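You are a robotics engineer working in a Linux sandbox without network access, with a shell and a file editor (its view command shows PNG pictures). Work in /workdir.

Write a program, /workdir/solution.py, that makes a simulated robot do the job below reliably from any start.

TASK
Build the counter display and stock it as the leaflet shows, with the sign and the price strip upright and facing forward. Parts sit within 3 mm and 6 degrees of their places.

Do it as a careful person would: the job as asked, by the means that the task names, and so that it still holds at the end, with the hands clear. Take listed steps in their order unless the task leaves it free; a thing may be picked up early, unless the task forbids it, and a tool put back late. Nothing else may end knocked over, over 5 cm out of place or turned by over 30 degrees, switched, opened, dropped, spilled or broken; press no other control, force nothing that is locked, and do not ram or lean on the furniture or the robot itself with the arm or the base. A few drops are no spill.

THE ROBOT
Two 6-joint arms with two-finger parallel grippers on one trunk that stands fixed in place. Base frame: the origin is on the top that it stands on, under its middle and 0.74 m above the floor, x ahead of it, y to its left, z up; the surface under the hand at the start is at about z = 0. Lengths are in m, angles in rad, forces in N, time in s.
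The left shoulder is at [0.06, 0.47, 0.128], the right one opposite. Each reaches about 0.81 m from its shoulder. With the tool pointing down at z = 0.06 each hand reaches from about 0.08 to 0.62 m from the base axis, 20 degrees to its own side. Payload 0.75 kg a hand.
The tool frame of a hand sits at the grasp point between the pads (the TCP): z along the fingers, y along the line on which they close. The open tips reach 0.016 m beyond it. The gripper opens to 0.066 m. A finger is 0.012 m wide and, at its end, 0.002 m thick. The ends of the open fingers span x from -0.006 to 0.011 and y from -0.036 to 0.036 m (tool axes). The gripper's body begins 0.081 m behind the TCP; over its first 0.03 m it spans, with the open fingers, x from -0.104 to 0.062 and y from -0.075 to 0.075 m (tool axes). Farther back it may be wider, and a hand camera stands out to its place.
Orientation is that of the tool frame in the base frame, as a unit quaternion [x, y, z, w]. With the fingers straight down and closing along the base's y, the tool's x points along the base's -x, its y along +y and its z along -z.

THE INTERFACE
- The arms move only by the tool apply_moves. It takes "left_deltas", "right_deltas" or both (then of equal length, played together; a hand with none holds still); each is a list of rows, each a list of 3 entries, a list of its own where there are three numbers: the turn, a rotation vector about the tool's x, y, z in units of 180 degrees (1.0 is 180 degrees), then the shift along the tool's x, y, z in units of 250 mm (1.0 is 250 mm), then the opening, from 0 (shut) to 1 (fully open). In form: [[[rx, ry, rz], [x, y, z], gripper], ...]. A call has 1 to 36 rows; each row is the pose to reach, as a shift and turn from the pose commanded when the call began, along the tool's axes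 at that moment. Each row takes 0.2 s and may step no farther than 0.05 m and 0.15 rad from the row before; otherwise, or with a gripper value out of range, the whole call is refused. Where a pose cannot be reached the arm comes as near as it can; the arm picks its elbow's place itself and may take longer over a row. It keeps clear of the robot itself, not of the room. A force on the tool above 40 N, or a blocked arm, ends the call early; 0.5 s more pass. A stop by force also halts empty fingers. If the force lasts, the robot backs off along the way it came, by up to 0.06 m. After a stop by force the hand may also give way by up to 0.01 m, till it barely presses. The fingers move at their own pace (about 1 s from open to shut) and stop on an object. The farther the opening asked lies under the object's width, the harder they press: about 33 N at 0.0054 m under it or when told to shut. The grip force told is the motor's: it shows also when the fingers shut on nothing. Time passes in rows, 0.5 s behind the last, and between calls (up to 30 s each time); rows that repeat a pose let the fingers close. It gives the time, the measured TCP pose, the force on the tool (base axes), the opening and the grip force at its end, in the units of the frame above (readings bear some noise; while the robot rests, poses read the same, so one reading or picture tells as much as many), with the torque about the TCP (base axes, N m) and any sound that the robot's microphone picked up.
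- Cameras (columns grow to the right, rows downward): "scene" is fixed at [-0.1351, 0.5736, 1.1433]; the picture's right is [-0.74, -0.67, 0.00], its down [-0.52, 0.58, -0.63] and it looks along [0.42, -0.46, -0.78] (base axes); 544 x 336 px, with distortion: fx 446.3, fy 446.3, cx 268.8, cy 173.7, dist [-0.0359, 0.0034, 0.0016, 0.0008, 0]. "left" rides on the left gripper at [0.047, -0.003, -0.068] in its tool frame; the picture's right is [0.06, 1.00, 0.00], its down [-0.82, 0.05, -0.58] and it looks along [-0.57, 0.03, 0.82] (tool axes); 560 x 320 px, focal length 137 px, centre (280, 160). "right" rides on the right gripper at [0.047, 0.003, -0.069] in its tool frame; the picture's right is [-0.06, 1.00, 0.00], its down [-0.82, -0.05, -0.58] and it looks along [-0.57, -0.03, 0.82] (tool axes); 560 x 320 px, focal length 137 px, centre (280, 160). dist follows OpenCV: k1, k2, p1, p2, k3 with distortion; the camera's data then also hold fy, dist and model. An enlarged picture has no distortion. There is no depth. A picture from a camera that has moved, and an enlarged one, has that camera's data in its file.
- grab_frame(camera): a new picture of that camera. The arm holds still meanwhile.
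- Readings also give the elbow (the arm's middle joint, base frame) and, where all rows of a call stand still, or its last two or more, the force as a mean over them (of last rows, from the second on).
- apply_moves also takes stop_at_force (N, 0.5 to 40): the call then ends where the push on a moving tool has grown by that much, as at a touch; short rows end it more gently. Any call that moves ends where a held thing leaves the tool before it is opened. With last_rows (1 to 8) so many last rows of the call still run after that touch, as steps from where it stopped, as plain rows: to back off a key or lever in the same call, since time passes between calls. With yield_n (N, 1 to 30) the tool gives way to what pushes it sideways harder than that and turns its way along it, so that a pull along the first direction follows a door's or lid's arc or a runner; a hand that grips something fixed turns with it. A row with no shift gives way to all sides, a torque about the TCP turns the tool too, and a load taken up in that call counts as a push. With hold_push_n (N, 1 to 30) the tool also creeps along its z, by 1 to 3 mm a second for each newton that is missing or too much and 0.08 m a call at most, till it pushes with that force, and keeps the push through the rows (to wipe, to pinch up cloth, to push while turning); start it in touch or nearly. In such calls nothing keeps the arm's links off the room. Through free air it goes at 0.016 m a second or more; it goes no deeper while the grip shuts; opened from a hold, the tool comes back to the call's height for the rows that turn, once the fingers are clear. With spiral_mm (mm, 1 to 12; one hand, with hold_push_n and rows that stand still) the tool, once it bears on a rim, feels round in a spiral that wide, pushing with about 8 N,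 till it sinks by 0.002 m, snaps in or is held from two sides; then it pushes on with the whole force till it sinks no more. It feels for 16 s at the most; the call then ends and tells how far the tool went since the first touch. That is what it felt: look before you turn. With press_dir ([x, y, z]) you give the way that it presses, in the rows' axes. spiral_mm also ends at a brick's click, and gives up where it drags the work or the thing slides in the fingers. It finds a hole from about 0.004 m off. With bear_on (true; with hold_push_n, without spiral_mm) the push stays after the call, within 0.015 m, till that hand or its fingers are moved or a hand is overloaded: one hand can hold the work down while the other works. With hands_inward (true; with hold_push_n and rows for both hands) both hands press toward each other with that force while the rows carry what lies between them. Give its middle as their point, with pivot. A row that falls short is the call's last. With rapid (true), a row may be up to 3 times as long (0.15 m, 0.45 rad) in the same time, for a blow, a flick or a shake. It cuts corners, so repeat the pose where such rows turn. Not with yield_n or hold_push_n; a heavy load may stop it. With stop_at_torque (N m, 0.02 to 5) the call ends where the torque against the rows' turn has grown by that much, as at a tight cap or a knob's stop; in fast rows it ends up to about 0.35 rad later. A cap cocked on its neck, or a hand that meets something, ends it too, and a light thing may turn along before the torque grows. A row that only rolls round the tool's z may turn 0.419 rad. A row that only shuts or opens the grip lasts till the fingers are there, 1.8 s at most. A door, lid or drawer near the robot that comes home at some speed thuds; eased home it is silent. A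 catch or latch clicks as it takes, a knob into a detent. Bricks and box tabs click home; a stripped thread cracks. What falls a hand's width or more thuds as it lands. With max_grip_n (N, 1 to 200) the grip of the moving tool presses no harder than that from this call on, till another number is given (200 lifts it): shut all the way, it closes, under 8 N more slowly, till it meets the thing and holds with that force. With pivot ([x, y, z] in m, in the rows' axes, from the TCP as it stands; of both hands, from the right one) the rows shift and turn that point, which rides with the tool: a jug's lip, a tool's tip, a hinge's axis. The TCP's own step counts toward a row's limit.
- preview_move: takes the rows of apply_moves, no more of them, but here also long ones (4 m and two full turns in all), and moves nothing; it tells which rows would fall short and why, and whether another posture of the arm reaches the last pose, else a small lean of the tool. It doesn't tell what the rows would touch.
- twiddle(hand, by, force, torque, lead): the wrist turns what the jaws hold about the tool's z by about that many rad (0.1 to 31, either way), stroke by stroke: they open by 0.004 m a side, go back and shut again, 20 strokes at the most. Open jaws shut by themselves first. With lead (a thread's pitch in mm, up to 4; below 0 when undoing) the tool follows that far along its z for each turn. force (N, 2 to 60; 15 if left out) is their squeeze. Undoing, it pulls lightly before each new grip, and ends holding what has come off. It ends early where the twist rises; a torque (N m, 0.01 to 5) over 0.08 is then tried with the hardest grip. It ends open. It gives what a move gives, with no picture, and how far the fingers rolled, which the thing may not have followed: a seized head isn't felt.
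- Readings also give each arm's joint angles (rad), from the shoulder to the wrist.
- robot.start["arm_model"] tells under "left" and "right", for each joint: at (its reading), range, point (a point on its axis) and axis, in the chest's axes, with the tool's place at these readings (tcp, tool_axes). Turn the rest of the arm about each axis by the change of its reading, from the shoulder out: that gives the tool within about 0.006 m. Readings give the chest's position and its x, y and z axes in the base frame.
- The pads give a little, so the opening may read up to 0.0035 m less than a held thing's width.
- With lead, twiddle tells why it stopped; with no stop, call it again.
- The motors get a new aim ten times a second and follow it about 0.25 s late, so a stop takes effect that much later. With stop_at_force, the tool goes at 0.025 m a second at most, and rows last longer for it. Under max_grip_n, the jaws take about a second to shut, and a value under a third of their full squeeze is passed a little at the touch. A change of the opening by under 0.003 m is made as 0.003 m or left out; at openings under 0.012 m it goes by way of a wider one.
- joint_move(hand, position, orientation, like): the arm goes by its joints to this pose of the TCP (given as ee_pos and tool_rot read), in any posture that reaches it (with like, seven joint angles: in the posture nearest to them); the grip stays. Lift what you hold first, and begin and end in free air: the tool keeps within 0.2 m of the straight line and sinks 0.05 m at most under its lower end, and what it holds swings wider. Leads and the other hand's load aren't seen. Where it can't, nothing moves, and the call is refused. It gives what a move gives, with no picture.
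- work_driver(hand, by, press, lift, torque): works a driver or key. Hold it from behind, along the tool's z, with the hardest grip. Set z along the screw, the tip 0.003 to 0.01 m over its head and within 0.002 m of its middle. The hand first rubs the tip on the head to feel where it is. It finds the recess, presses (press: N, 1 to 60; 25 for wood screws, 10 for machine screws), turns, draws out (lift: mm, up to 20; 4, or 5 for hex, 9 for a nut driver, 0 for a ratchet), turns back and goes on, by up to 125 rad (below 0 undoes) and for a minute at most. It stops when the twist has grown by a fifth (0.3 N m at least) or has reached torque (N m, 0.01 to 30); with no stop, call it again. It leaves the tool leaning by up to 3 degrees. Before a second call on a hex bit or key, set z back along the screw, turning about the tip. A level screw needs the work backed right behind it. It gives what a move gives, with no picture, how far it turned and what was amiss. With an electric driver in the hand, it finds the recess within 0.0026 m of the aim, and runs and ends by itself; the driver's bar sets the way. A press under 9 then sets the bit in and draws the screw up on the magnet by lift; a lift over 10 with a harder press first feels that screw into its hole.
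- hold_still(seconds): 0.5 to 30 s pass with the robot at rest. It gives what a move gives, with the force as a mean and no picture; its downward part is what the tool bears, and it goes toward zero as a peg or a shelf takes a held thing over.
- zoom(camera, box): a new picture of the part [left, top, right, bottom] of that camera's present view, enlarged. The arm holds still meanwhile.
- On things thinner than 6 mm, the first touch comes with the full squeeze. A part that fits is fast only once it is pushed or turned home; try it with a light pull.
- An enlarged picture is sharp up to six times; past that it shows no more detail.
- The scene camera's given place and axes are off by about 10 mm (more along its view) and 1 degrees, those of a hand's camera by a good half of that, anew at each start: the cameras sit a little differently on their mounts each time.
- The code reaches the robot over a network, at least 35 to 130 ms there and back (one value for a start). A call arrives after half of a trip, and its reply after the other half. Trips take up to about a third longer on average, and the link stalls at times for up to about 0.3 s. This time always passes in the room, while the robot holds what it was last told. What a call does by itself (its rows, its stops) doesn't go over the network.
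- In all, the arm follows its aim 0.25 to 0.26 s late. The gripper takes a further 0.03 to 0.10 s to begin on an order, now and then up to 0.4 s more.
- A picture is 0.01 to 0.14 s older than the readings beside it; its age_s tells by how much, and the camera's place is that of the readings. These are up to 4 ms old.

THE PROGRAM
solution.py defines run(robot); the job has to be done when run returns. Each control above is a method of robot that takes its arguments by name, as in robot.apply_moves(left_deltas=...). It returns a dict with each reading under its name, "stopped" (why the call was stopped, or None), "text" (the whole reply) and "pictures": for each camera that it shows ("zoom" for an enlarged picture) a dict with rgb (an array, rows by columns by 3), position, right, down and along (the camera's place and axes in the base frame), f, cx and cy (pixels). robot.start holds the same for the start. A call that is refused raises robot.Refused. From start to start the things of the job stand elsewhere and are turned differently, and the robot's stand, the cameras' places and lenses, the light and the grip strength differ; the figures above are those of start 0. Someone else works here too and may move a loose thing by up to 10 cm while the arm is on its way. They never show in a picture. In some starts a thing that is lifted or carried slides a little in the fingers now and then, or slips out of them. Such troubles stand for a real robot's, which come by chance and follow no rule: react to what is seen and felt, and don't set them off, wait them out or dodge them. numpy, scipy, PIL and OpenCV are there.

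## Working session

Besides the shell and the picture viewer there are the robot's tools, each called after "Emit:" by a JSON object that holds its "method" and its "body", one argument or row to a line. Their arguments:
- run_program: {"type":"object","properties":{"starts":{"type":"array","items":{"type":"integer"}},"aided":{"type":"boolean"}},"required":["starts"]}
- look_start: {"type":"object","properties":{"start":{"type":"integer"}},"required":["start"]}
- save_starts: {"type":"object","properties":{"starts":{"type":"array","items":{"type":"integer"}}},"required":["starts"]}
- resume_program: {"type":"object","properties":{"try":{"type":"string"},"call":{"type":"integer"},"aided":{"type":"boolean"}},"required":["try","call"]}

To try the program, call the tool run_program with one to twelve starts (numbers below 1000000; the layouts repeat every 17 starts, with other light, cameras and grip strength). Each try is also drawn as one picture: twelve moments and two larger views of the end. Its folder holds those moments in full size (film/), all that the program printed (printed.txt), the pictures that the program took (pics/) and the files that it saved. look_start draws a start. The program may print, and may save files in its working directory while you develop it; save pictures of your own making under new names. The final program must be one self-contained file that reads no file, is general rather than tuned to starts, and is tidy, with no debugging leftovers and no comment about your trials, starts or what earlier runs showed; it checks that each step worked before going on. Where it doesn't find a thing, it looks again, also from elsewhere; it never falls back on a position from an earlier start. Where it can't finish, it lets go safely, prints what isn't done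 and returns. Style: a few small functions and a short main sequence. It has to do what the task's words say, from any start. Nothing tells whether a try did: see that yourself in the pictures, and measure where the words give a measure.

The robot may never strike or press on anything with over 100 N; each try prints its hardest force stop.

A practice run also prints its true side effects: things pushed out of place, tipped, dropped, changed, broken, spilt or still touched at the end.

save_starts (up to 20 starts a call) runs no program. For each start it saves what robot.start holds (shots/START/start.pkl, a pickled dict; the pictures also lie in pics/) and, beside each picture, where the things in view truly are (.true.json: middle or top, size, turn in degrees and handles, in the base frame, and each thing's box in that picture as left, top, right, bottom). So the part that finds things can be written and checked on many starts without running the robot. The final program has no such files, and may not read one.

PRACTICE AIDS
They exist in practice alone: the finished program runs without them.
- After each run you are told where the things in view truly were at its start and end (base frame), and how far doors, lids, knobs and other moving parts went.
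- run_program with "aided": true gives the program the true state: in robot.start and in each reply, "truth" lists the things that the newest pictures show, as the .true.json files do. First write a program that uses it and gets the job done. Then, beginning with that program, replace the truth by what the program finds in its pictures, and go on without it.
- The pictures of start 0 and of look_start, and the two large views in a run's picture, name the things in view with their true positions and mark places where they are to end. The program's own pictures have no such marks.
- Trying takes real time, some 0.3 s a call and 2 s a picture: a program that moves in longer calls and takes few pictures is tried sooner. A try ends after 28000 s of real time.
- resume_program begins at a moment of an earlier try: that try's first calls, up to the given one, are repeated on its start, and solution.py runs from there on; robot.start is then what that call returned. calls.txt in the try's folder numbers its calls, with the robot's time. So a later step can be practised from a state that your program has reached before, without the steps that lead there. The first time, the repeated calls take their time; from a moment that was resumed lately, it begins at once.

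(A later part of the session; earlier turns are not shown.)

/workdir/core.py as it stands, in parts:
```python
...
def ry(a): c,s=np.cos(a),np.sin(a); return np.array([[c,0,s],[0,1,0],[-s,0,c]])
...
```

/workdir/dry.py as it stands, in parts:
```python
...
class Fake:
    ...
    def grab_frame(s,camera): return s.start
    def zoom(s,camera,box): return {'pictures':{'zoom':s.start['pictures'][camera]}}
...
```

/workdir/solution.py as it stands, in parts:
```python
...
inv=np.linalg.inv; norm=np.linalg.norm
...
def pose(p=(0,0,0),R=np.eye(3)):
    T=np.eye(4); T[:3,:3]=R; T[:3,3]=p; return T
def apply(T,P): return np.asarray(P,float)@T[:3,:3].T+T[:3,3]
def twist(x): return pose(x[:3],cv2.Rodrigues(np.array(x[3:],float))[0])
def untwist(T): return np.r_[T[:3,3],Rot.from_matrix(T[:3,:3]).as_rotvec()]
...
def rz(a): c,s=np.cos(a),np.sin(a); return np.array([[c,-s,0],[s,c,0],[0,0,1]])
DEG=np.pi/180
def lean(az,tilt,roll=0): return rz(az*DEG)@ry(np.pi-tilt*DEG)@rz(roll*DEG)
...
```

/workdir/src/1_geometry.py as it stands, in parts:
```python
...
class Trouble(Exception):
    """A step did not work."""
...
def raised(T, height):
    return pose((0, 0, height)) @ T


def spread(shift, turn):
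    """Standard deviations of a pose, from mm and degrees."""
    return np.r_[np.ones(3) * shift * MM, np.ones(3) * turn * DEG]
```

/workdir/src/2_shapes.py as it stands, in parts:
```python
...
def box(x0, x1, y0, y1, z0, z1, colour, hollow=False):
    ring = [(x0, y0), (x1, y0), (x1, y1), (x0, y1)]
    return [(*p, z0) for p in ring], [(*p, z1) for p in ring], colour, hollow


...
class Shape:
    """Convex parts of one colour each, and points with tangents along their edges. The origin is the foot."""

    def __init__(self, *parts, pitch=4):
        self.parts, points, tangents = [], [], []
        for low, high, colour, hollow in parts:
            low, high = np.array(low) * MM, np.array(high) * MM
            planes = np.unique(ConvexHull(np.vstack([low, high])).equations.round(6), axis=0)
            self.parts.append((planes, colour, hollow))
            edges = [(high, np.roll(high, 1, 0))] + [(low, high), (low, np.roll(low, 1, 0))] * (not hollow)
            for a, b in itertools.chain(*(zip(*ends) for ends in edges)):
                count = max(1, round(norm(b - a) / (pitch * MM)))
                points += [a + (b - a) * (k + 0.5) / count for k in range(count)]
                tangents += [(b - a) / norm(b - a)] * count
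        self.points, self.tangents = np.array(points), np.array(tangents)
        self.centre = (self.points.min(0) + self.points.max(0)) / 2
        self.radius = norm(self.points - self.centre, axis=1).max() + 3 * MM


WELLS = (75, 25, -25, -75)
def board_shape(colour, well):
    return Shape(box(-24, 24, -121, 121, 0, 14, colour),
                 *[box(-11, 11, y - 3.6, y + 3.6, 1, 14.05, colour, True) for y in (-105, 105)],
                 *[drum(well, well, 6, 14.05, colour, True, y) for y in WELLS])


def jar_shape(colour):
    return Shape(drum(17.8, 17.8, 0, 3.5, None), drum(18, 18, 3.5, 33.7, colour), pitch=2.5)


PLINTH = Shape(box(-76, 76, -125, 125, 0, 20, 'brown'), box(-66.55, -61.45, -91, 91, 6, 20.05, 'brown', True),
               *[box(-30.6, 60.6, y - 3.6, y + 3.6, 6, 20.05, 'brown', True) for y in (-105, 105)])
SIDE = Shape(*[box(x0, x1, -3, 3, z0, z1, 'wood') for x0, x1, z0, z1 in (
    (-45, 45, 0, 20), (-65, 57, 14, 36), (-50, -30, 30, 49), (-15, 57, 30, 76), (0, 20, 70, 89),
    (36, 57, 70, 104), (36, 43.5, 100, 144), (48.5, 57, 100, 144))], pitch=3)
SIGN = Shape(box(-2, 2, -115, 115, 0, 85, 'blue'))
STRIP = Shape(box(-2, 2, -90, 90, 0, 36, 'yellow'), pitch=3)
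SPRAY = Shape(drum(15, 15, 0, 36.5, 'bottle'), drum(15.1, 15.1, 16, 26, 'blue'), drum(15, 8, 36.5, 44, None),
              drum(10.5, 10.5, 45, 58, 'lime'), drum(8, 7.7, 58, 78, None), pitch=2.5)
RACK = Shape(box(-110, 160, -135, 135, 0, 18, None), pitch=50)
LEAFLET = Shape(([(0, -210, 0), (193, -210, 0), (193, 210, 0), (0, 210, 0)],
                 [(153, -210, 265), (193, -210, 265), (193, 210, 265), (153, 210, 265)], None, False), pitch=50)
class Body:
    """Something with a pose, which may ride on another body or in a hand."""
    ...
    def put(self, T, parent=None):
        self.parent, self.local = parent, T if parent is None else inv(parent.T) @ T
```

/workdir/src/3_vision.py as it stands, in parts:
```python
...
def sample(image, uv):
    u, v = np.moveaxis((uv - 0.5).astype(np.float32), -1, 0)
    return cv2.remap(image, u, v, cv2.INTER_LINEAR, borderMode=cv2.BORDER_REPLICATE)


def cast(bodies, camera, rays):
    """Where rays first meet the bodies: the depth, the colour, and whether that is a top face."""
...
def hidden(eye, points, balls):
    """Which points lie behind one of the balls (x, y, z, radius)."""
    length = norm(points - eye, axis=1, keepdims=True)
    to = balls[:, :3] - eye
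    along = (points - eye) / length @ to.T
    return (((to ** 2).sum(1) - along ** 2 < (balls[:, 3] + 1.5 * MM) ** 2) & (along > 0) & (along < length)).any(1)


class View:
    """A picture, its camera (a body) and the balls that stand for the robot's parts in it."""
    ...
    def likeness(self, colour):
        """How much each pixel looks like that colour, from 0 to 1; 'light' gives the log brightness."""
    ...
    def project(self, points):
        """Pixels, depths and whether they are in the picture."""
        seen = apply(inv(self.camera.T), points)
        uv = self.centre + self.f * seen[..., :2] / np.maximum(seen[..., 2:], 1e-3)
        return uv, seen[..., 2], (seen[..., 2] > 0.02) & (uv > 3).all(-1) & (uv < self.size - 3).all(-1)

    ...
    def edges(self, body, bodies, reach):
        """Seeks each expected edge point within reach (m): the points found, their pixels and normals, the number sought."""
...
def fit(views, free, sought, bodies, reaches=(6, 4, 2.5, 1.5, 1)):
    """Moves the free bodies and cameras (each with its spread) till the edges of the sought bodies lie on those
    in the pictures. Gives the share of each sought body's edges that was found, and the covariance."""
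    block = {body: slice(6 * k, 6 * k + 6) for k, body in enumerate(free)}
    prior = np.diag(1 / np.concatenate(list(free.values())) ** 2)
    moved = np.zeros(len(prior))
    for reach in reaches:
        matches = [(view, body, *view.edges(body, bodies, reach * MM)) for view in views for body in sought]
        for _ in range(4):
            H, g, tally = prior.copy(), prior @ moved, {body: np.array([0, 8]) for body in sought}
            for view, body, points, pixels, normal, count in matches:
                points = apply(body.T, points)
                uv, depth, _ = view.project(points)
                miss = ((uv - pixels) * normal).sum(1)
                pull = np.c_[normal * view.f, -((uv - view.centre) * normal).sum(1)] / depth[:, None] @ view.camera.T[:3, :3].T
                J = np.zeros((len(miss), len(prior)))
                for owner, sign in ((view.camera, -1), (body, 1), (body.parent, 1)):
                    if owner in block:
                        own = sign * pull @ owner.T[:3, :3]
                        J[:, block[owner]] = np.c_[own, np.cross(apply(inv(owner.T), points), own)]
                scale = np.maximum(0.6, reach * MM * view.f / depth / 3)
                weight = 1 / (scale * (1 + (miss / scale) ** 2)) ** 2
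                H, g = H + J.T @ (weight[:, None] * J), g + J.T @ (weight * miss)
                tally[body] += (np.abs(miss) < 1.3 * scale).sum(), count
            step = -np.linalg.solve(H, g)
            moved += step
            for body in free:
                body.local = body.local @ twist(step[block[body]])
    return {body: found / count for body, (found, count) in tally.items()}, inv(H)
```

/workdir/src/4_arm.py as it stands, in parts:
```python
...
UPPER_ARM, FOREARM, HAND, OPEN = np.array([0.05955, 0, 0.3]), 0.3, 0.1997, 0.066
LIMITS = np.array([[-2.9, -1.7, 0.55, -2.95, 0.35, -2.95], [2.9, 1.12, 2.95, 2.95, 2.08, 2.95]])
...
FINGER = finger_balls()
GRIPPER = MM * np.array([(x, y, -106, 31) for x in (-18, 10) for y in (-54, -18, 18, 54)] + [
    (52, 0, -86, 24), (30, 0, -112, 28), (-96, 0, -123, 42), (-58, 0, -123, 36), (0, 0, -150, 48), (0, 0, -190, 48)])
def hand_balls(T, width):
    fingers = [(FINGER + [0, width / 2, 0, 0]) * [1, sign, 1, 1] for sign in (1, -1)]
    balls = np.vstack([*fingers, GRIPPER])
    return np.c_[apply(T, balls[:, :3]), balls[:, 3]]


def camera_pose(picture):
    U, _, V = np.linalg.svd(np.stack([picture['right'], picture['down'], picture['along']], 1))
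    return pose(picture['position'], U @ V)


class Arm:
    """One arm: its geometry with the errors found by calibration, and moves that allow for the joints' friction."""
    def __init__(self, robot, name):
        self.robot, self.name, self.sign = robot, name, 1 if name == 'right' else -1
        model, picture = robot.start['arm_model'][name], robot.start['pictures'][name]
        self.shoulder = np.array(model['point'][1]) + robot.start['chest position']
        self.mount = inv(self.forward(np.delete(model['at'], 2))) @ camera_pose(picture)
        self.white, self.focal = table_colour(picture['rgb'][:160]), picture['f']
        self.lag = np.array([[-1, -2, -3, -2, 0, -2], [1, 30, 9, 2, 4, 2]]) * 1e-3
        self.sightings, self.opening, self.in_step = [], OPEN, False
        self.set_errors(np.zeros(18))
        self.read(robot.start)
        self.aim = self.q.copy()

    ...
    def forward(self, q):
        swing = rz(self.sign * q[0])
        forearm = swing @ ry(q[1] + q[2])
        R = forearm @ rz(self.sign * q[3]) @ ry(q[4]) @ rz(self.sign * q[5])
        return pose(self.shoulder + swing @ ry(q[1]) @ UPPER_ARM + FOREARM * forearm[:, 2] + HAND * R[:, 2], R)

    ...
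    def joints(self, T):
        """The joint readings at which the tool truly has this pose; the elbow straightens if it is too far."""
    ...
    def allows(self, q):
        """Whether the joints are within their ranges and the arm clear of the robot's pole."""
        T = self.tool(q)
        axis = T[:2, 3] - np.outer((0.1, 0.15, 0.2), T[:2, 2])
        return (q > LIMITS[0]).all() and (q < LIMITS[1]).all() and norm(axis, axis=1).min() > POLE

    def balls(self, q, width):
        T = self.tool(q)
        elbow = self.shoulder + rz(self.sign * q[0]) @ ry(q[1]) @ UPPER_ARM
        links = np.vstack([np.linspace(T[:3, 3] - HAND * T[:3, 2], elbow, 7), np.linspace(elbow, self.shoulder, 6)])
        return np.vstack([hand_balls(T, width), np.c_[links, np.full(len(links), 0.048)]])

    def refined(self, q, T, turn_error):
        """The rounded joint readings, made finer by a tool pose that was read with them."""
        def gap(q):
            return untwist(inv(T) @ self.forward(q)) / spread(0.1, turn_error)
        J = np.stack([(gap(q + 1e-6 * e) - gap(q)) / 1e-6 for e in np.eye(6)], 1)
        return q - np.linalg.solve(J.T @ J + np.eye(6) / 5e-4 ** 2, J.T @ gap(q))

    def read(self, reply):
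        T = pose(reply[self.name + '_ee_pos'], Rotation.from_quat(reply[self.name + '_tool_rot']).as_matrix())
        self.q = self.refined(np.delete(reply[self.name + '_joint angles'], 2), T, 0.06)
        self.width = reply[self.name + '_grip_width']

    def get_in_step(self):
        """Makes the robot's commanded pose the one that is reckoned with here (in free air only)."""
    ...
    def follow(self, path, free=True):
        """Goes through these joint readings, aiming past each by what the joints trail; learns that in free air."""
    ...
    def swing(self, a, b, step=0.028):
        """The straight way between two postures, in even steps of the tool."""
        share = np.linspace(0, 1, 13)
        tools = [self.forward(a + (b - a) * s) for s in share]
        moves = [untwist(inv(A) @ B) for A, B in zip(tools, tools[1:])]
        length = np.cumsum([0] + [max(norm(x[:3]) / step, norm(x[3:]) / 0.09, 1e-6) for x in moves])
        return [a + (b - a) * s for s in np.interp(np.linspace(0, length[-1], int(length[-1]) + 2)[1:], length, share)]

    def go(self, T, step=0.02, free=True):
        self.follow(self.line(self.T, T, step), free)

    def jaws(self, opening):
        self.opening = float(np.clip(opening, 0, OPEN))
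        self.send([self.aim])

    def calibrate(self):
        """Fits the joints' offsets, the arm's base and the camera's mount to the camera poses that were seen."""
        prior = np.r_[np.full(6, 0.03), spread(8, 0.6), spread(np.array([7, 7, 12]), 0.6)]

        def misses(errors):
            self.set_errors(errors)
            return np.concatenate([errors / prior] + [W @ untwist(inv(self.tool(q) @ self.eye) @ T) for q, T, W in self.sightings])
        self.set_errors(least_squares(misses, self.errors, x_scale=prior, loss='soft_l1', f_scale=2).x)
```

```bash
cd /workdir && python3 - <<'E'
s=open('src/4_arm.py').read()
s=s.replace("np.array(model['point'][1]) + robot.start['chest position']","np.array(model['point'][1]) + [0, 0, robot.start['chest position'][2]]")
open('src/4_arm.py','w').write(s)
s=open('src/2_shapes.py').read()
s=s.replace("""        self.parts, points, tangents = [], [], []
""","""        self.parts, self.probes, points, tangents = [], [], [], []
""")
s=s.replace("""            for a, b in itertools.chain""","""            first = len(points)
            for a, b in itertools.chain""")
s=s.replace("""                tangents += [(b - a) / norm(b - a)] * count
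""","""                tangents += [(b - a) / norm(b - a)] * count
            for point in RANDOM.permutation(points[first:])[:40] if colour and not hollow else ():
                outward = planes[np.abs(planes @ [*point, 1]) < 1e-5, :3].sum(0)
                self.probes += [(point - 2 * MM * outward, colour, 1), (point + 5 * MM * outward, colour, -1)]
""")
s=s.replace('''"""Convex parts of one colour each, and points with tangents along their edges. The origin is the foot."""''','''"""Convex parts of one colour each, points with tangents along their edges, and probes just inside (1) and
    outside (-1) of those. The origin is the middle of the foot."""''')
open('src/2_shapes.py','w').write(s)
E
cat >> src/3_vision.py <<'E'


CELL = 4 * MM
TABLE = np.stack(np.meshgrid(np.arange(-0.06, 0.74, CELL), np.arange(-0.7, 0.62, CELL), 0, indexing='ij'), -1)[:, :, 0]


def search(shape, rests, views):
    """Poses on the table at which the pictures show the shape's colours, the likeliest first, with their scores."""
    coarse = np.moveaxis(np.mgrid[2:320:4, 2:560:4][::-1], 0, -1).reshape(-1, 2)
    clear = []
    for view in views:
        ends = apply(view.camera.T, np.c_[(coarse - view.centre) / view.f, np.ones(len(coarse))])
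        clear.append((~hidden(view.camera.T[:3, 3], ends, view.balls)).reshape(80, 140).astype(np.float32))
    maps = {}

    def evidence(colour, level):
        if (colour, level) not in maps:
            total, weight = 0, 0.3
            for view, mask in zip(views, clear):
                uv, depth, shown = view.project(TABLE + [0, 0, level * CELL])
                trust = shown * sample(mask, uv / 4) * (0.3 / np.maximum(depth, 0.2))
                total, weight = total + trust * sample(view.likeness(colour), uv), weight + trust
            maps[colour, level] = (total / weight).astype(np.float32)
        return maps[colour, level]

    scores = np.zeros((len(rests), *TABLE.shape[:2]), np.float32)
    for score, rest in zip(scores, rests):
        for point, colour, sign in shape.probes:
            x, y, z = np.round(apply(rest, point) / CELL).astype(int)
            score += sign * np.roll(evidence(colour, max(z, 0)), (-x, -y), (0, 1)) * 2 / len(shape.probes)
    best, found = scores.max(0), []
    for _ in range(8):
        cell = np.unravel_index(best.argmax(), best.shape)
        found.append((pose(TABLE[cell]) @ rests[scores[:, cell[0], cell[1]].argmax()], best[cell]))
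        best[norm(TABLE - TABLE[cell], axis=-1) < 0.025] = -1
    for view in views:
        view.maps.clear()
    return found
E
cat > src/5_things.py <<'E'


# ---------------------------------------------------------------- the parts and how to hold them

PINCH = np.array([2.7, 0, 10]) * MM


def pinches(points, azimuths, tilts):
    """Tool poses in a thing's axes that pinch it at one of the points (mm)."""
    return [pose(np.array(point) * MM, lean(azimuth, tilt)) @ pose(-PINCH)
            for point in points for azimuth in azimuths for tilt in tilts]


def yaws(degrees, height=0):
    return [pose((0, 0, height), rz(a * DEG)) for a in degrees]


class Thing(Body):
    """A part of the display. Its seat is in the plinth's axes; it sinks into it by `depth`."""

    def __init__(self, name, shape, seat, depth, thickness, grasps, rests, alike=(0,), supports=()):
        super().__init__(None, shape)
        self.name, self.seat, self.depth, self.thickness = name, pose(np.array(seat) * MM), depth * MM, thickness * MM
        self.grasps, self.rests, self.alike, self.supports = grasps, rests, yaws(alike), supports
        self.round = len(alike) > 2


def parts_of_display():
    """The parts in the order of the leaflet's steps."""
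    racked, tilts, all_round = 4 * MM, range(-60, 61, 10), range(0, 360, 10)
    side_grasps = pinches([(8, 0, 60), (-3, 0, 50), (-20, 0, 28)], (0, 180), range(-70, 71, 10))
    sides = [Thing(f'{name} side', SIDE, (15, y, 6), 14, 6, side_grasps, yaws((90,), racked))
             for name, y in (('right', -105), ('left', 105))]
    white, green = [Thing(f'{colour} board', board_shape(colour, well), (x, 0, z), 13, 48, pinches([(0, 0, 10.5)], (90,), range(-40, 41, 5)),
                          yaws(range(0, 180, 4)), (0, 180), sides) for colour, well, x, z in (('white', 19, -25, 42), ('green', 16, 25, 82))]
    strip = Thing('price strip', STRIP, (-64, 0, 6), 14, 4, pinches([(0, 0, 33)], (90, 270), tilts), yaws((0,), racked))
    sign = Thing('sign', SIGN, (61, 0, 110), 40, 4, pinches([(0, 0, 70)], (90, 270), tilts), yaws((0,), racked), supports=sides)
    sprays = [Thing('spray', SPRAY, (25, y, 88), 8, 30, pinches([(0, 0, 29)], (0,), tilts), yaws((0,)), all_round, [green]) for y in WELLS]
    jars = [Thing(f'{colour} jar', jar_shape(colour), (-25, y, 48), 8, 36, pinches([(0, 0, 25)], (0,), tilts), yaws((0,)), all_round, [white])
            for colour, y in zip(('red', 'orange', 'teal', 'purple'), WELLS)]
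    return [*sides, white, green, strip, sign, *sprays, *jars]
E
cat > src/6_cell.py <<'E'


# ---------------------------------------------------------------- moving about and looking

class Obstacles:
    """What an arm has to keep clear of: the table, bodies, and the balls of the other arm."""

    def __init__(self, bodies, balls=np.array([[0, 0, -1, 0]])):
        parts = [planes @ inv(body.T) for body in bodies for planes, _, hollow in body.shape.parts if not hollow]
        self.planes, self.firsts, self.balls = np.vstack(parts), np.cumsum([0] + [len(p) for p in parts[:-1]]), balls

    def gap(self, balls):
        centres = balls[:, :3]
        solid = np.maximum.reduceat(centres @ self.planes[:, :3].T + self.planes[:, 3], self.firsts, 1).min(1)
        robot = (cdist(centres, self.balls[:, :3]) - self.balls[:, 3]).min(1) - 0.01
        return (np.minimum(np.minimum(solid, robot), centres[:, 2]) - balls[:, 3]).min()


def strain(q):
    """How awkward a posture is: a nearly straight elbow, or joints near their ends."""
    return 4 * max(0, 1.0 - q[2]) ** 2 + 8 * (np.maximum(0, 0.25 - np.minimum(q - LIMITS[0], LIMITS[1] - q)) ** 2).sum()


class Cell:
    """The robot and what is known of the table."""

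    def __init__(self, robot):
        self.robot, self.arms = robot, [Arm(robot, 'left'), Arm(robot, 'right')]
        self.plinth, self.things, self.fixtures = Body(None, PLINTH), parts_of_display(), []

    def other(self, arm):
        return self.arms[arm is self.arms[0]]

    def bodies(self):
        return [body for body in (self.plinth, *self.things) if body.local is not None]

    def obstacles(self, arm, alone=False, without=None):
        bodies = [body for body in self.bodies() + self.fixtures if body.parent is not arm and body is not without]
        other = self.other(arm)
        return Obstacles(bodies) if alone else Obstacles(bodies, other.balls(other.q, other.width))

    def travel(self, arm, T):
        """Takes the tool and what it holds to a pose, by the joints and round what is in the way."""
        if not arm.in_step:
            arm.get_in_step()
        start, goal, obstacles = arm.q, arm.joints(T), self.obstacles(arm)
        load = np.vstack([np.zeros((0, 3))] + [apply(t.local, t.shape.points[::7]) for t in self.things if t.parent is arm])

        def gap(q):
            return obstacles.gap(np.vstack([arm.balls(q, arm.width), np.c_[apply(arm.tool(q), load), np.zeros(len(load))]]))
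        ends = [(arm.tool(q)[:3, 3], gap(q) - 1.5 * MM) for q in (start, goal)]

        def clear(a, b):
            path = arm.swing(a, b, 0.012)
            for q in RANDOM.permutation(path[:-1]):
                away = [norm(arm.tool(q)[:3, 3] - place) for place, _ in ends]
                if gap(q) < min(0.02, *[room + 0.1 * d for d, (_, room) in zip(away, ends)]) or not (arm.allows(q) or min(away) < 0.03):
                    return False
            return True
        route = self.route(arm, start, goal, clear, lambda q: arm.allows(q) and gap(q) > 0.025)
        arm.follow([q for a, b in zip(route, route[1:]) for q in arm.swing(a, b)])

    @staticmethod
    def route(arm, start, goal, clear, roomy):
        """Postures from start to goal with clear ways between them: two trees grow toward each other."""
        trees = [[start]], [[goal]]
        if clear(start, goal):
            return [start, goal]
        for attempt in range(1500):
            reach = 0.03 + attempt * 2e-4
            between = arm.tool(start + (goal - start) * np.clip(RANDOM.uniform(-0.3, 1.3), 0, 1))
            q = arm.joints(raised(between, RANDOM.uniform(0, 4 * reach)) @ twist(RANDOM.normal(0, 1, 6) * np.repeat([reach / 2, reach * 2], 3)))
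            if roomy(q):
                links = [next((way + [q] for way in sorted(tree, key=lambda way: len(way) + norm(way[-1] - q))[:4] if clear(way[-1], q)), None)
                         for tree in trees]
                if all(links):
                    return links[0] + links[1][-2::-1]
                for tree, way in zip(trees, links):
                    tree += [way] * bool(way)
        raise Trouble(f'no clear way for the {arm.name} arm')

    def park(self, arm):
        T = pose((0.27, -0.5 * arm.sign, 0.24), lean(0, 10))
        if norm(arm.T[:3, 3] - T[:3, 3]) > 0.02:
            self.travel(arm, T)

    def robot_balls(self, arm, q):
        """The robot's parts that can hide something from this arm's camera."""
        other = self.other(arm)
        return np.vstack([hand_balls(arm.tool(q), arm.width)[:2 * len(FINGER)], other.balls(other.q, other.width)])

    def look(self, arm, points=None, camera=None):
        """A picture from the arm's camera, enlarged round the points if there are any."""
        if points is None:
            picture = self.robot.grab_frame(camera=arm.name)['pictures'][arm.name]
        else:
            seen = apply(inv(arm.T @ arm.eye), points)
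            uv = np.clip([280, 160] + arm.focal * seen[:, :2] / np.maximum(seen[:, 2:], 0.01), 0, [560, 320])
            half = np.array([280, 160]) * np.clip(((np.ptp(uv, axis=0) + 14) / [560, 320]).max(), 1 / 5, 1)
            middle = np.clip((uv.min(0) + uv.max(0)) / 2, half, [560, 320] - half)
            picture = self.robot.zoom(camera=arm.name, box=[*(middle - half).tolist(), *(middle + half).tolist()])['pictures']['zoom']
        arm.q = arm.refined(arm.q, camera_pose(picture) @ inv(arm.mount), 0.012)
        view = View(picture, camera or Body(arm.T @ arm.eye), arm.white, self.robot_balls(arm, arm.q))
        view.arm, view.q = arm, arm.q
        return view

    def viewpoints(self, arm, target, distances, tilts, count=400):
        """Random free poses of the tool whose camera sees the target just beside the fingertips."""
        obstacles = self.obstacles(arm)
        for _ in range(count):
            R = lean(RANDOM.uniform(0, 360), RANDOM.uniform(*tilts), RANDOM.uniform(-180, 180))
            T = pose(target - R @ (arm.eye[:3, 3] + np.array([-0.15, 0, 0.99]) * RANDOM.uniform(*distances)), R)
            q = arm.joints(T)
            if arm.allows(q) and strain(q) < 0.6 and obstacles.gap(arm.balls(q, OPEN)) > 0.022:
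                yield T, q

    def foresee(self, arm, q):
        """The view that the arm's camera would have in that posture."""
        blank = {'rgb': np.zeros((320, 560, 3), np.uint8), 'f': arm.focal, 'cx': 280, 'cy': 160}
        return View(blank, Body(arm.tool(q) @ arm.eye), arm.white, self.robot_balls(arm, q))

    def in_sight(self, view, points):
        """The share of the points that the view shows."""
        _, depth, shown = view.project(points)
        rays = apply(inv(view.camera.T), points) / depth[:, None]
        return np.mean(shown & ~hidden(view.camera.T[:3, 3], points, view.balls) & (cast(self.bodies(), view.camera.T, rays)[0] > depth - 3 * MM))

    def visit(self, arm, choices):
        """Goes to the best of the (score, pose) choices to which there is a way."""
        for _, T in sorted(choices, key=lambda choice: -choice[0])[:4]:
            try:
                return self.travel(arm, T)
            except Trouble as trouble:
                print('visit', trouble)  #dev
                continue
        raise Trouble(f'the {arm.name} arm finds no place to look from')

    # ------------------------------------------------------------ getting to know the table

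    def find_plinth(self):
        views = [self.look(arm) for arm in self.arms]
        self.plinth.put(search(PLINTH, yaws(range(-30, 31, 3)), views)[0][0])
        for view in views:
            fit([view], {view.camera: spread(12, 3)}, [self.plinth], [self.plinth], (25, 15, 8, 4, 2))
        T = self.plinth.T
        unknown = Shape(box(-700, 700, -900, 900, 0, 85, None), box(-85, 135, 160, 410, 0, 155, None), pitch=2000)
        self.fixtures = [Body(T, unknown), Body(T @ pose((0.13, -0.33, 0)), LEAFLET), Body(T @ pose((0.13, -0.27, 0)), LEAFLET),
                         Body(pose((0.45, 0.7, 0)), LEAFLET)]

    def calibrate(self, arm):
        """Looks at the plinth from many sides to learn where the arm's camera and fingers truly are."""
        self.park(self.other(arm))
        views, outline = [], apply(self.plinth.T, PLINTH.points[::25])
        for _ in range(14):
            choices = []
            for T, q in self.viewpoints(arm, apply(self.plinth.T, (0, 0, 0.02)), (0.2, 0.32), (0, 50), 300):
                novelty = min([norm((q - seen) * [3, 2, 2, 1, 1, 0.5]) for seen, _, _ in arm.sightings] or [1])
                choices.append((self.in_sight(self.foresee(arm, q), outline) ** 3 * min(novelty, 1.5) - 0.03 * norm(q - arm.q), T))
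            self.visit(arm, choices)
            view = self.look(arm)
            views.append(view)
            reaches = (35, 25, 15, 8, 4, 2, 2) if len(arm.sightings) < 3 else (15, 8, 4, 2, 2)
            share, covariance = fit([view], {view.camera: spread(15, 4)}, [self.plinth], [self.plinth], reaches)
            print('cal', arm.name, round(share[self.plinth], 2), dev_gap(arm.T @ arm.eye, view.camera.T))  #dev
            if share[self.plinth] > 0.5:
                arm.sightings.append((arm.q, view.camera.T, np.linalg.cholesky(inv(covariance + np.diag(spread(0.4, 0.12) ** 2))).T))
                arm.calibrate()
            if len(arm.sightings) >= 8:
                return views
        raise Trouble(f'the {arm.name} camera does not make out the plinth')
E
cat > src/7_job.py <<'E'


# ---------------------------------------------------------------- handling the parts

BACK_OFF, HOVER = 0.06, 9 * MM
ON_TABLE, IN_HAND, SEATED, CAMERA = spread(np.array([10, 10, 0.3]), np.array([0.1, 0.1, 5])), spread(4, 4), spread(0.7, 0.5), spread(1.5, 0.4)


class Builder(Cell):

    def station(self, arm, thing, T, grasp, gape, obstacles):
        """What it costs to take or leave the thing at that pose with that grasp; infinite where it can't be done."""
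        tool = T @ grasp
        poses = [(tool @ pose((0, 0, -d)), thing.thickness + gape) for d in (0, BACK_OFF, BACK_OFF / 3, BACK_OFF * 2 / 3)]
        poses += [(raised(tool, h * (thing.depth + HOVER + 0.01)), thing.thickness) for h in (0.5, 1)]
        postures = []
        for P, _ in poses:
            postures.append(arm.joints(P))
            if not arm.allows(postures[-1]) or np.abs(postures[-1] - postures[0]).max() > 1:
                return np.inf
        gap = min(obstacles.gap(arm.balls(q, width)[:] + [0, 0, 0.0, 0]) for q, (_, width) in zip(postures, poses))
        return np.inf if gap < 0 else max(map(strain, postures)) + 2 * max(0, 1 - gap / 0.008) ** 2

    def plan(self, thing, start, end, arms):
        """The cheapest way to move the thing between two poses with one grasp: cost, arm, grasp, and the two poses."""
        plans = []
        for arm in arms:
            obstacles = self.obstacles(arm, alone=True, without=thing)
            for grasp in thing.grasps:
                if Obstacles([Body(raised(np.eye(4), 1), thing.shape)]).gap(hand_balls(raised(grasp, 1), 0)[-len(GRIPPER):]) < -3 * MM:
                    continue
                cost, ends = 1.2 * (1 + grasp[2, 2]) + 0.3 * (grasp[2, 0] > 0.01) + 8 * norm(apply(grasp, PINCH) - apply(thing.grasps[0], PINCH)), []
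                for T, gape in ((end, 4 * MM), (start, 16 * MM)):
                    costs = [self.station(arm, thing, T @ turn, grasp, gape, obstacles) for turn in thing.alike]
                    cost, ends = cost + min(costs), [T @ thing.alike[np.argmin(costs)]] + ends
                    if cost == np.inf:
                        break
                else:
                    plans.append((cost, arm, grasp, *ends))
        return min(plans, key=lambda plan: plan[0], default=(np.inf,))

    def corners(self, body):
        return apply(body.T, body.shape.points[::5])

    def pick(self, arm, thing, grasp):
        self.park(self.other(arm))
        self.travel(arm, thing.T @ grasp @ pose((0, 0, -BACK_OFF)))
        arm.jaws(thing.thickness + 16 * MM)
        for distance, reaches in ((0.025, (8, 5, 3, 1.5, 1)), (0, (3, 1.5, 1))):
            before = thing.T  #dev
            share, _ = fit([self.look(arm, self.corners(thing))], {thing: ON_TABLE}, [thing], self.bodies(), reaches)
            print('pick look', round(share[thing], 2), dev_gap(before, thing.T))  #dev
            arm.go(thing.T @ grasp @ pose((0, 0, -distance)), 0.012)
        arm.jaws(0)
        off = untwist(inv(thing.T @ grasp) @ arm.T) * [1, 0, 1, 0, 1, 0]
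        print('grip', arm.width, dev_gap(thing.T @ grasp, arm.T))  #dev
        thing.put(arm.T @ inv(grasp @ twist(off)), arm)
        arm.go(raised(arm.T, thing.depth + HOVER + 0.01), 0.01)

    def seat_of(self, thing):
        """Where the thing's seat now is, going by what bears it."""
        seat, shifts = self.plinth.T @ thing.seat, [np.zeros(3)] * (not thing.supports)
        for support in thing.supports:
            touch = np.clip(apply(inv(support.seat), thing.seat[:3, 3] + [0, 0, thing.depth]), support.shape.points.min(0), support.shape.points.max(0))
            shifts.append(apply(support.T, touch) - apply(self.plinth.T @ support.seat, touch))
        return pose(np.mean(shifts, 0) * [1, 1, 0]) @ seat

    def watch(self, holder, thing):
        """Brings the free arm's camera to where it sees the held thing's foot from another side than the holder's."""
        arm, foot = self.other(holder), thing.T[:3, 3]
        low = apply(thing.T, RANDOM.permutation(thing.shape.points[thing.shape.points[:, 2] < 0.03])[:40])
        around = apply(self.plinth.T, PLINTH.points[::20])
        own, choices = foot - (holder.T @ holder.eye)[:3, 3], []
        for T, q in self.viewpoints(arm, foot, (0.17, 0.3), (30, 80), 1200):
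            view = self.foresee(arm, q)
            way = foot - view.camera.T[:3, 3]
            parallax = norm(np.cross(way, own)) / norm(way) / norm(own)
            choices.append((self.in_sight(view, low) * self.in_sight(view, around) ** 0.5 * parallax / norm(way) ** 0.5, T))
        self.visit(arm, choices)

    def measure(self, holder, thing):
        """Finds from both hands' cameras just where the held thing and its seat are."""
        views, foot = [], apply(thing.T, thing.shape.points[thing.shape.points[:, 2] < 0.04][::5])
        for arm in self.arms:
            views.append(self.look(arm, np.vstack([self.corners(self.plinth), self.corners(thing)])))
            views.append(self.look(arm, np.vstack([foot, foot - [0, 0, HOVER + 5 * MM]]), views[-1].camera))
        built = [t for t in self.things if t.parent is self.plinth and not t.round]
        free = {view.camera: CAMERA for view in views} | {t: SEATED for t in built} | {thing: IN_HAND, self.plinth: ON_TABLE / 4}
        before = {b: b.T for b in free}  #dev
        share, _ = fit(views, free, [self.plinth, thing, *built], self.bodies())
        print('measure', *[f"\n   {getattr(b, 'name', 'plinth' if b.shape else 'cam')} {share.get(b, 0):.2f} {dev_gap(before[b], b.T)}" for b in free])  #dev
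        dev_show(self, views, [self.plinth, thing, *built])  #dev
        return share[thing]

    def insert(self, arm, thing, seat):
        """Tries the opening lightly, a little to one side or the other, till the thing sinks in; then takes it down."""
        for attempt in range(30):
            aside = pose(np.r_[RANDOM.normal(0, min(attempt, 10) * 0.05 * MM, 2), 0]) @ seat
            arm.go(raised(aside, thing.depth + 3 * MM) @ inv(thing.local), 0.005)
            above = dev_gap(raised(seat, thing.depth), thing.T)  #dev
            arm.go(raised(aside, thing.depth - 5 * MM) @ inv(thing.local), 0.003, free=False)
            print('peck', attempt, above, dev_gap(raised(seat, thing.depth), thing.T))  #dev
            if thing.T[2, 3] < seat[2, 3] + thing.depth - 3 * MM:
                arm.go(raised(seat, -1 * MM) @ inv(thing.local), 0.004, free=False)
                print('down', dev_gap(seat, thing.T))  #dev
                return
        raise Trouble(f'the {thing.name} does not go in')

    def move(self, thing, end):
        cost, arm, grasp, start, goal = self.plan(thing, thing.T, end(), self.arms)
        print('==', thing.name, arm.name, round(cost, 2), 'tilt', round(np.degrees(np.arcsin(grasp[2, 0]))), (apply(grasp, PINCH) / MM).round(), arm.joints(goal @ grasp).round(2))  #dev
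        turn = inv(end()) @ goal
        thing.put(start)
        self.pick(arm, thing, grasp)
        self.travel(arm, raised(end() @ turn, thing.depth + HOVER) @ inv(thing.local))
        self.watch(arm, thing)
        self.measure(arm, thing)
        self.insert(arm, thing, end() @ turn)
        arm.jaws(thing.thickness + 5 * MM)
        thing.put(end(), self.plinth)
        arm.go(arm.T @ pose((0, 0, -BACK_OFF)), 0.012)
        arm.jaws(OPEN)
E
cat > src/dev.py <<'E'


import pickle
np.set_printoptions(precision=2, suppress=True, linewidth=200)
DEV = dict(shots=0)
def dev_gap(A, B):
    x = untwist(inv(A) @ B)
    return '[%.1f %.1f %.1f | %.1f %.1f %.1f]' % (*(x[:3] / MM), *(x[3:] / DEG))
def dev_draw(cell, view, sought, reach=1):
    im = cv2.resize(np.ascontiguousarray(view.rgb[..., ::-1]), None, fx=2, fy=2, interpolation=cv2.INTER_CUBIC)
    for body in sought:
        index, uv, *_ = view.outline(body, cell.bodies())
        for u in uv: cv2.circle(im, (int(2 * u[0]), int(2 * u[1])), 2, (0, 0, 255), -1)
        points, pixels, normal, count = view.edges(body, cell.bodies(), reach * MM)
        for u in pixels: cv2.circle(im, (int(2 * u[0]), int(2 * u[1])), 1, (0, 255, 0) , -1)
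    return im
def dev_show(cell, views, sought, tag='fit'):
    ims = [dev_draw(cell, v, sought) for v in views]
    ims += [ims[0] * 0] * (len(ims) % 2 if len(ims) > 1 else 0)
    im = ims[0] if len(ims) == 1 else np.vstack([np.hstack(ims[k:k + 2]) for k in range(0, len(ims), 2)])
    cv2.imwrite('%s%02d.jpg' % (tag, DEV['shots']), im, [cv2.IMWRITE_JPEG_QUALITY, 85]); DEV['shots'] += 1
def dev_truth(cell, truth):
    names = {'right side': 'stepped side', 'left side': 'stepped side', 'white board': 'white step board', 'green board': 'green step board', 'price strip': 'yellow price strip', 'sign': 'blue header sign', 'spray': 'sealed spray'}
    pool = sorted(truth, key=lambda t: t['centre'][0] if t['name'] == 'stepped side' else -t['centre'][1])
    P = [t for t in pool if t['name'] == 'display plinth'][0]
    W = cell.plinth.T @ inv(pose((*P['centre'][:2], 0), rz((P['yaw'] + 90) * DEG)))
    out = {}
    for thing in cell.things:
        name = names.get(thing.name, thing.name.replace(' jar', ' balm jar'))
        t = next((t for t in pool if t['name'] == name), None)
        if t is None: print('no truth', name); continue
        pool.remove(t)
        T = pose((*t['centre'][:2], round(t['foot_top_z'][0], 3) if t['foot_top_z'][0] < 0.002 else 0.004), rz((t['yaw'] + 90) * DEG))
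        if 'side' in name: T = T @ pose((0.004, 0, 0))
        out[thing] = W @ T
    return out
E
cat > src/exp1.py <<'E'
def run(robot):
    job = Builder(robot)
    job.find_plinth()
    print('plinth', untwist(job.plinth.T))
    for arm in job.arms: job.calibrate(arm)
    for thing, T in dev_truth(job, robot.start['truth']).items(): thing.put(T)
    job.fixtures = [Body(job.plinth.T @ pose((0, 0.285, 0)), RACK), Body(job.plinth.T @ pose((0.18, -0.32, 0)), LEAFLET), job.fixtures[-1]]
    right, left, white, green, strip, sign, *goods = job.things
    job.move(right, lambda: job.plinth.T @ left.seat)
    job.move(right, lambda: job.seat_of(right))
    for thing in (left, white, green, strip, sign):
        job.move(thing, lambda: job.seat_of(thing))
    for arm in job.arms: job.park(arm)
E
cat > build.py <<'E'
"""python3 build.py [extra files in src] ; 'final' strips the dev lines"""
import sys,glob,re
final='final' in sys.argv
extra=[a for a in sys.argv[1:] if a!='final']
files=sorted(glob.glob('src/[0-9]_*.py'))+([] if final else ['src/dev.py'])+['src/%s.py'%e for e in extra]
s=''.join(open(f).read() for f in files)
if final: s=''.join(l for l in s.splitlines(True) if not l.rstrip().endswith('#dev'))
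open('solution.py','w').write(s); compile(s,'solution.py','exec'); print(len(s.splitlines()),'lines')
E
python3 build.py exp1 && cat > tmp/t1.py <<'E'
import time,json
exec(open('solution.py').read())
class F: pass
for n in range(17):
    f=F(); f.start=pickle.load(open(f'shots/{n}/start.pkl','rb')); f.grab_frame=lambda camera:f.start
    tr=json.load(open(f'shots/{n}/pics/000_scene.true.json'))['things']; P=[t for t in tr if t['name']=='display plinth']
    job=Builder(f); t=time.time(); job.find_plinth(); print(n,untwist(job.plinth.T)*1000,P and P[0]['centre'],round(time.time()-t,1),job.arms[0].white,job.arms[1].white)
E
python3 - < tmp/t1.py
```

```text
887 lines
0 [380. -76.   0.   0.   0.   0.] [0.366, -0.07, 0.01] 0.3 [-0.03 -0.09  5.31] [-0.01 -0.06  5.25]
1 [332. -60.   0.   0.   0.   0.] [0.366, -0.07, 0.01] 0.2 [ 0.02 -0.05  5.1 ] [-0.04 -0.01  5.12]
2 [316.    28.     0.     0.     0.    52.36] [0.316, 0.03, 0.01] 0.3 [ 0.15 -0.16  5.18] [ 0.03 -0.11  5.17]
3 [268.  68.   0.   0.   0.   0.] [0.266, 0.08, 0.01] 0.2 [ 0.02 -0.08  4.94] [ 0.06 -0.09  5.12]
4 [372.   -88.     0.     0.     0.   104.72] [0.366, -0.07, 0.01] 0.2 [ 0.07 -0.11  5.29] [-0.01 -0.03  5.18]
5 [296.  24.   0.   0.   0.   0.] [0.316, 0.03, 0.01] 0.2 [-0.   -0.02  5.11] [-0.04 -0.01  5.18]
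6 [300.   -44.     0.     0.     0.   -52.36] [0.316, -0.02, 0.01] 0.3 [ 0.03 -0.09  5.03] [-0.03 -0.05  5.07]
7 [364.    12.     0.     0.     0.   -52.36] [0.366, 0.03, 0.01] 0.3 [-0.02 -0.04  5.12] [-0.01 -0.05  5.15]
8 [320.  80.   0.   0.   0.   0.] [0.316, 0.08, 0.01] 0.3 [ 0.05 -0.1   5.13] [-0.   -0.06  5.13]
9 [356.   -16.     0.     0.     0.    52.36] [0.366, -0.02, 0.01] 0.3 [ 0.01 -0.08  5.25] [ 0.02 -0.1   5.09]
10 [312.   0.   0.   0.   0.   0.] [0.316, -0.02, 0.01] 0.3 [ 0.02 -0.08  5.16] [ 0.01 -0.04  5.  ]
11 [296.  96.   0.   0.   0.   0.] [0.316, 0.08, 0.01] 0.3 [-0.01 -0.07  5.15] [ 0.03 -0.07  5.25]
12 [328.   -36.     0.     0.     0.    52.36] [0.316, -0.02, 0.01] 0.3 [ 0.03 -0.07  5.18] [ 0.03 -0.06  5.16]
13 [312.   -20.     0.     0.     0.    52.36] [0.316, -0.02, 0.01] 0.3 [ 0.02 -0.08  5.31] [ 0.   -0.06  5.28]
14 [372.    44.     0.     0.     0.   -52.36] [0.366, 0.03, 0.01] 0.3 [ 0.05 -0.11  5.17] [ 0.01 -0.09  5.39]
15 [304. -20.   0.   0.   0.   0.] [0.316, -0.02, 0.01] 0.3 [ 0.   -0.06  5.21] [-0.02 -0.05  5.21]
16 [308.  84.   0.   0.   0.   0.] [0.316, 0.08, 0.01] 0.2 [ 0.02 -0.09  5.21] [ 0.02 -0.09  5.23]
```

```bash
cd /workdir && python3 - <<'E'
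s=open('src/4_arm.py').read()
s=s.replace("""        T = self.tool(q)
        axis = T[:2, 3]""","""        T = self.forward(q)
        axis = T[:2, 3]""")
s=s.replace("""        elbow = self.shoulder + rz(self.sign * q[0]) @ ry(q[1]) @ UPPER_ARM
""","""        shoulder, elbow = apply(self.base, [self.shoulder, self.shoulder + rz(self.sign * q[0]) @ ry(q[1]) @ UPPER_ARM])
""").replace("np.linspace(elbow, self.shoulder, 6)","np.linspace(elbow, shoulder, 6)")
s=s.replace("spread(8, 0.6), spread(np.array([7, 7, 12]), 0.6)]","spread(np.array([40, 40, 6]), np.array([0.6, 0.6, 4])), spread(np.array([7, 7, 12]), 0.6)]")
open('src/4_arm.py','w').write(s)
s=open('src/6_cell.py').read()
a=s.index("    def find_plinth(self):")
s=s[:a]+'''    def sight_plinth(self, arm):
        """Looks at the plinth, and from where it shows learns where the arm's camera and fingers truly are."""
        view = self.look(arm)
        if len(arm.sightings) < 3:
            found, score = search(PLINTH, yaws(range(-30, 31, 3)), [view])[0]
            print('search', round(score, 2), end=' ')  #dev
            if score < 0.2:
                return
            view.camera.put((found if self.plinth.local is None else self.plinth.T) @ inv(found) @ view.camera.T)
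        plinth = Body(found if self.plinth.local is None else self.plinth.T, PLINTH)
        share, covariance = fit([view], {view.camera: spread(15, 4)}, [plinth], [plinth], (20, 14, 8, 4, 2, 2))
        print('cal', arm.name, round(share[plinth], 2), dev_gap(arm.T @ arm.eye, view.camera.T))  #dev
        if share[plinth] > 0.5:
            self.plinth.put(plinth.T)
            arm.sightings.append((arm.q, view.camera.T, np.linalg.cholesky(inv(covariance + np.diag(spread(0.4, 0.12) ** 2))).T))
            arm.calibrate()

    def find_plinth(self):
        for arm in self.arms:
            self.sight_plinth(arm)
        T = self.plinth.T
        unknown = Shape(box(-700, 700, -900, 900, 0, 85, None), box(-85, 135, 160, 410, 0, 155, None), pitch=2000)
        self.fixtures = [Body(T, unknown), Body(T @ pose((0.13, -0.37, 0)), LEAFLET), Body(T @ pose((0.13, -0.29, 0)), LEAFLET),
                         Body(pose((0.45, 0.7, 0)), LEAFLET)]

    def calibrate(self, arm):
        """Looks at the plinth from many sides."""
        self.park(self.other(arm))
        outline = apply(self.plinth.T, PLINTH.points[::25])
        for _ in range(14):
            choices = []
            for T, q in self.viewpoints(arm, apply(self.plinth.T, (0, 0, 0.02)), (0.2, 0.32), (0, 50), 500):
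                novelty = min([norm((q - seen) * [3, 2, 2, 1, 1, 0.5]) for seen, _, _ in arm.sightings] or [1])
                choices.append((self.in_sight(self.foresee(arm, q), outline) ** 3 * min(novelty, 1.5) - 0.03 * norm(q - arm.q), T))
            self.visit(arm, choices)
            self.sight_plinth(arm)
            if len(arm.sightings) >= 9:
                return
        raise Trouble(f'the {arm.name} camera does not make out the plinth')
'''
open('src/6_cell.py','w').write(s)
E
python3 build.py exp1 && python3 - < tmp/t1.py
```

```text
895 lines
search 0.47 cal left 0.92 [-4.7 -8.1 2.2 | -1.0 0.3 -0.2]
search 0.42 cal right 0.95 [-16.6 -19.1 -23.5 | 1.8 -1.1 2.8]
0 [348.   -76.     0.     0.     0.   -52.36] [0.366, -0.07, 0.01] 0.4 [-0.03 -0.09  5.31] [-0.01 -0.06  5.25]
search 0.4 cal left 0.97 [16.3 7.5 11.0 | -0.3 -2.7 0.9]
search 0.44 cal right 0.94 [23.4 32.5 21.5 | -1.8 -3.1 -0.8]
1 [384. -60.   0.   0.   0.   0.] [0.366, -0.07, 0.01] 0.4 [ 0.02 -0.05  5.1 ] [-0.04 -0.01  5.12]
search 0.47 cal left 0.98 [-7.8 -0.7 2.8 | 0.6 2.8 -1.4]
search 0.42 cal right 0.95 [5.7 13.8 -7.7 | -0.3 -0.3 -3.4]
2 [316.    28.     0.     0.     0.    52.36] [0.316, 0.03, 0.01] 0.4 [ 0.15 -0.16  5.18] [ 0.03 -0.11  5.17]
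search 0.39 cal left 0.64 [-11.7 -7.5 -8.2 | -1.9 1.4 0.4]
search 0.52 cal right 0.98 [4.3 14.8 -0.8 | -0.2 2.6 -0.1]
3 [276.    84.     0.     0.     0.    52.36] [0.266, 0.08, 0.01] 0.4 [ 0.02 -0.08  4.94] [ 0.06 -0.09  5.12]
search 0.27 cal left 0.93 [-13.5 29.1 -9.7 | 3.7 2.3 1.9]
search 0.37 cal right 0.78 [9.5 16.8 0.7 | 1.2 -2.4 2.8]
4 [392. -88.   0.   0.   0.   0.] [0.366, -0.07, 0.01] 0.4 [ 0.07 -0.11  5.29] [-0.01 -0.03  5.18]
search 0.51 cal left 0.98 [22.1 11.3 14.6 | 3.0 -2.9 -1.5]
search 0.48 cal right 0.82 [32.6 4.1 4.9 | -2.4 -3.7 4.7]
5 [328.    52.     0.     0.     0.   -52.36] [0.316, 0.03, 0.01] 0.4 [-0.   -0.02  5.11] [-0.04 -0.01  5.18]
search 0.52 cal left 0.97 [-24.5 0.5 -7.3 | -1.2 2.3 2.3]
search 0.37 cal right 0.87 [-13.5 -17.8 -13.2 | 0.3 -0.7 2.1]
6 [300.   -44.     0.     0.     0.   -52.36] [0.316, -0.02, 0.01] 0.4 [ 0.03 -0.09  5.03] [-0.03 -0.05  5.07]
search 0.5 cal left 0.97 [-9.3 8.1 -1.3 | -0.3 0.8 2.1]
search 0.42 cal right 0.93 [-7.6 -11.3 -15.4 | -0.9 -1.5 2.7]
7 [360.    16.     0.     0.     0.   -52.36] [0.366, 0.03, 0.01] 0.4 [-0.02 -0.04  5.12] [-0.01 -0.05  5.15]
search 0.37 cal left 0.96 [6.2 2.3 -9.7 | -0.6 -1.0 -0.4]
search 0.48 cal right 0.9 [5.6 -14.8 -20.1 | 1.1 -0.4 3.6]
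8 [300.    88.     0.     0.     0.   -52.36] [0.316, 0.08, 0.01] 0.4 [ 0.05 -0.1   5.13] [-0.   -0.06  5.13]
search 0.53 cal left 0.93 [-6.6 -15.3 -2.6 | -4.2 0.2 1.2]
search 0.36 cal right 0.88 [4.7 -11.4 -19.1 | 1.0 -1.6 1.5]
9 [348.   -20.     0.     0.     0.   -52.36] [0.366, -0.02, 0.01] 0.4 [ 0.01 -0.08  5.25] [ 0.02 -0.1   5.09]
search 0.46 cal left 0.98 [17.8 -4.9 -12.3 | -1.8 -0.2 -1.3]
search 0.34 cal right 0.91 [24.1 -6.7 -15.4 | -0.9 0.8 -1.1]
10 [312.   4.   0.   0.   0.   0.] [0.316, -0.02, 0.01] 0.4 [ 0.02 -0.08  5.16] [ 0.01 -0.04  5.  ]
search 0.38 cal left 0.73 [-6.9 -2.9 -23.2 | -2.4 1.2 1.1]
search 0.48 cal right 0.9 [4.6 19.5 13.7 | -3.0 -0.1 -5.2]
11 [328.    84.     0.     0.     0.    52.36] [0.316, 0.08, 0.01] 0.4 [-0.01 -0.07  5.15] [ 0.03 -0.07  5.25]
search 0.34 cal left 0.57 [-4.9 23.8 0.9 | 3.0 1.3 2.5]
search 0.48 cal right 0.97 [45.3 -9.7 0.8 | 1.8 1.6 5.0]
12 [324.    24.     0.     0.     0.   -52.36] [0.316, -0.02, 0.01] 0.4 [ 0.03 -0.07  5.18] [ 0.03 -0.06  5.16]
search 0.44 cal left 0.94 [2.3 -10.3 7.2 | -0.9 0.1 -1.2]
search 0.49 cal right 0.96 [8.3 2.8 -10.4 | -1.8 0.6 -0.5]
13 [316.   -16.     0.     0.     0.    52.36] [0.316, -0.02, 0.01] 0.4 [ 0.02 -0.08  5.31] [ 0.   -0.06  5.28]
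search 0.36 cal left 0.96 [5.5 10.7 0.7 | 1.8 0.6 -0.4]
search 0.49 cal right 0.95 [-4.0 9.9 17.0 | -1.1 -0.7 -3.0]
14 [376.  28.   0.   0.   0.   0.] [0.366, 0.03, 0.01] 0.4 [ 0.05 -0.11  5.17] [ 0.01 -0.09  5.39]
search 0.53 cal left 0.98 [-0.4 -9.5 -5.7 | -1.5 0.2 -1.0]
search 0.47 cal right 0.98 [4.5 -19.0 -11.0 | -2.3 1.1 1.4]
15 [300. -20.   0.   0.   0.   0.] [0.316, -0.02, 0.01] 0.4 [ 0.   -0.06  5.21] [-0.02 -0.05  5.21]
search 0.37 cal left 0.94 [1.0 -10.4 -4.9 | -2.2 -0.1 -1.1]
search 0.4 cal right 0.89 [8.6 -8.2 7.6 | -1.7 0.9 -1.5]
16 [308.  84.   0.   0.   0.   0.] [0.316, 0.08, 0.01] 0.4 [ 0.02 -0.09  5.21] [ 0.02 -0.09  5.23]
```

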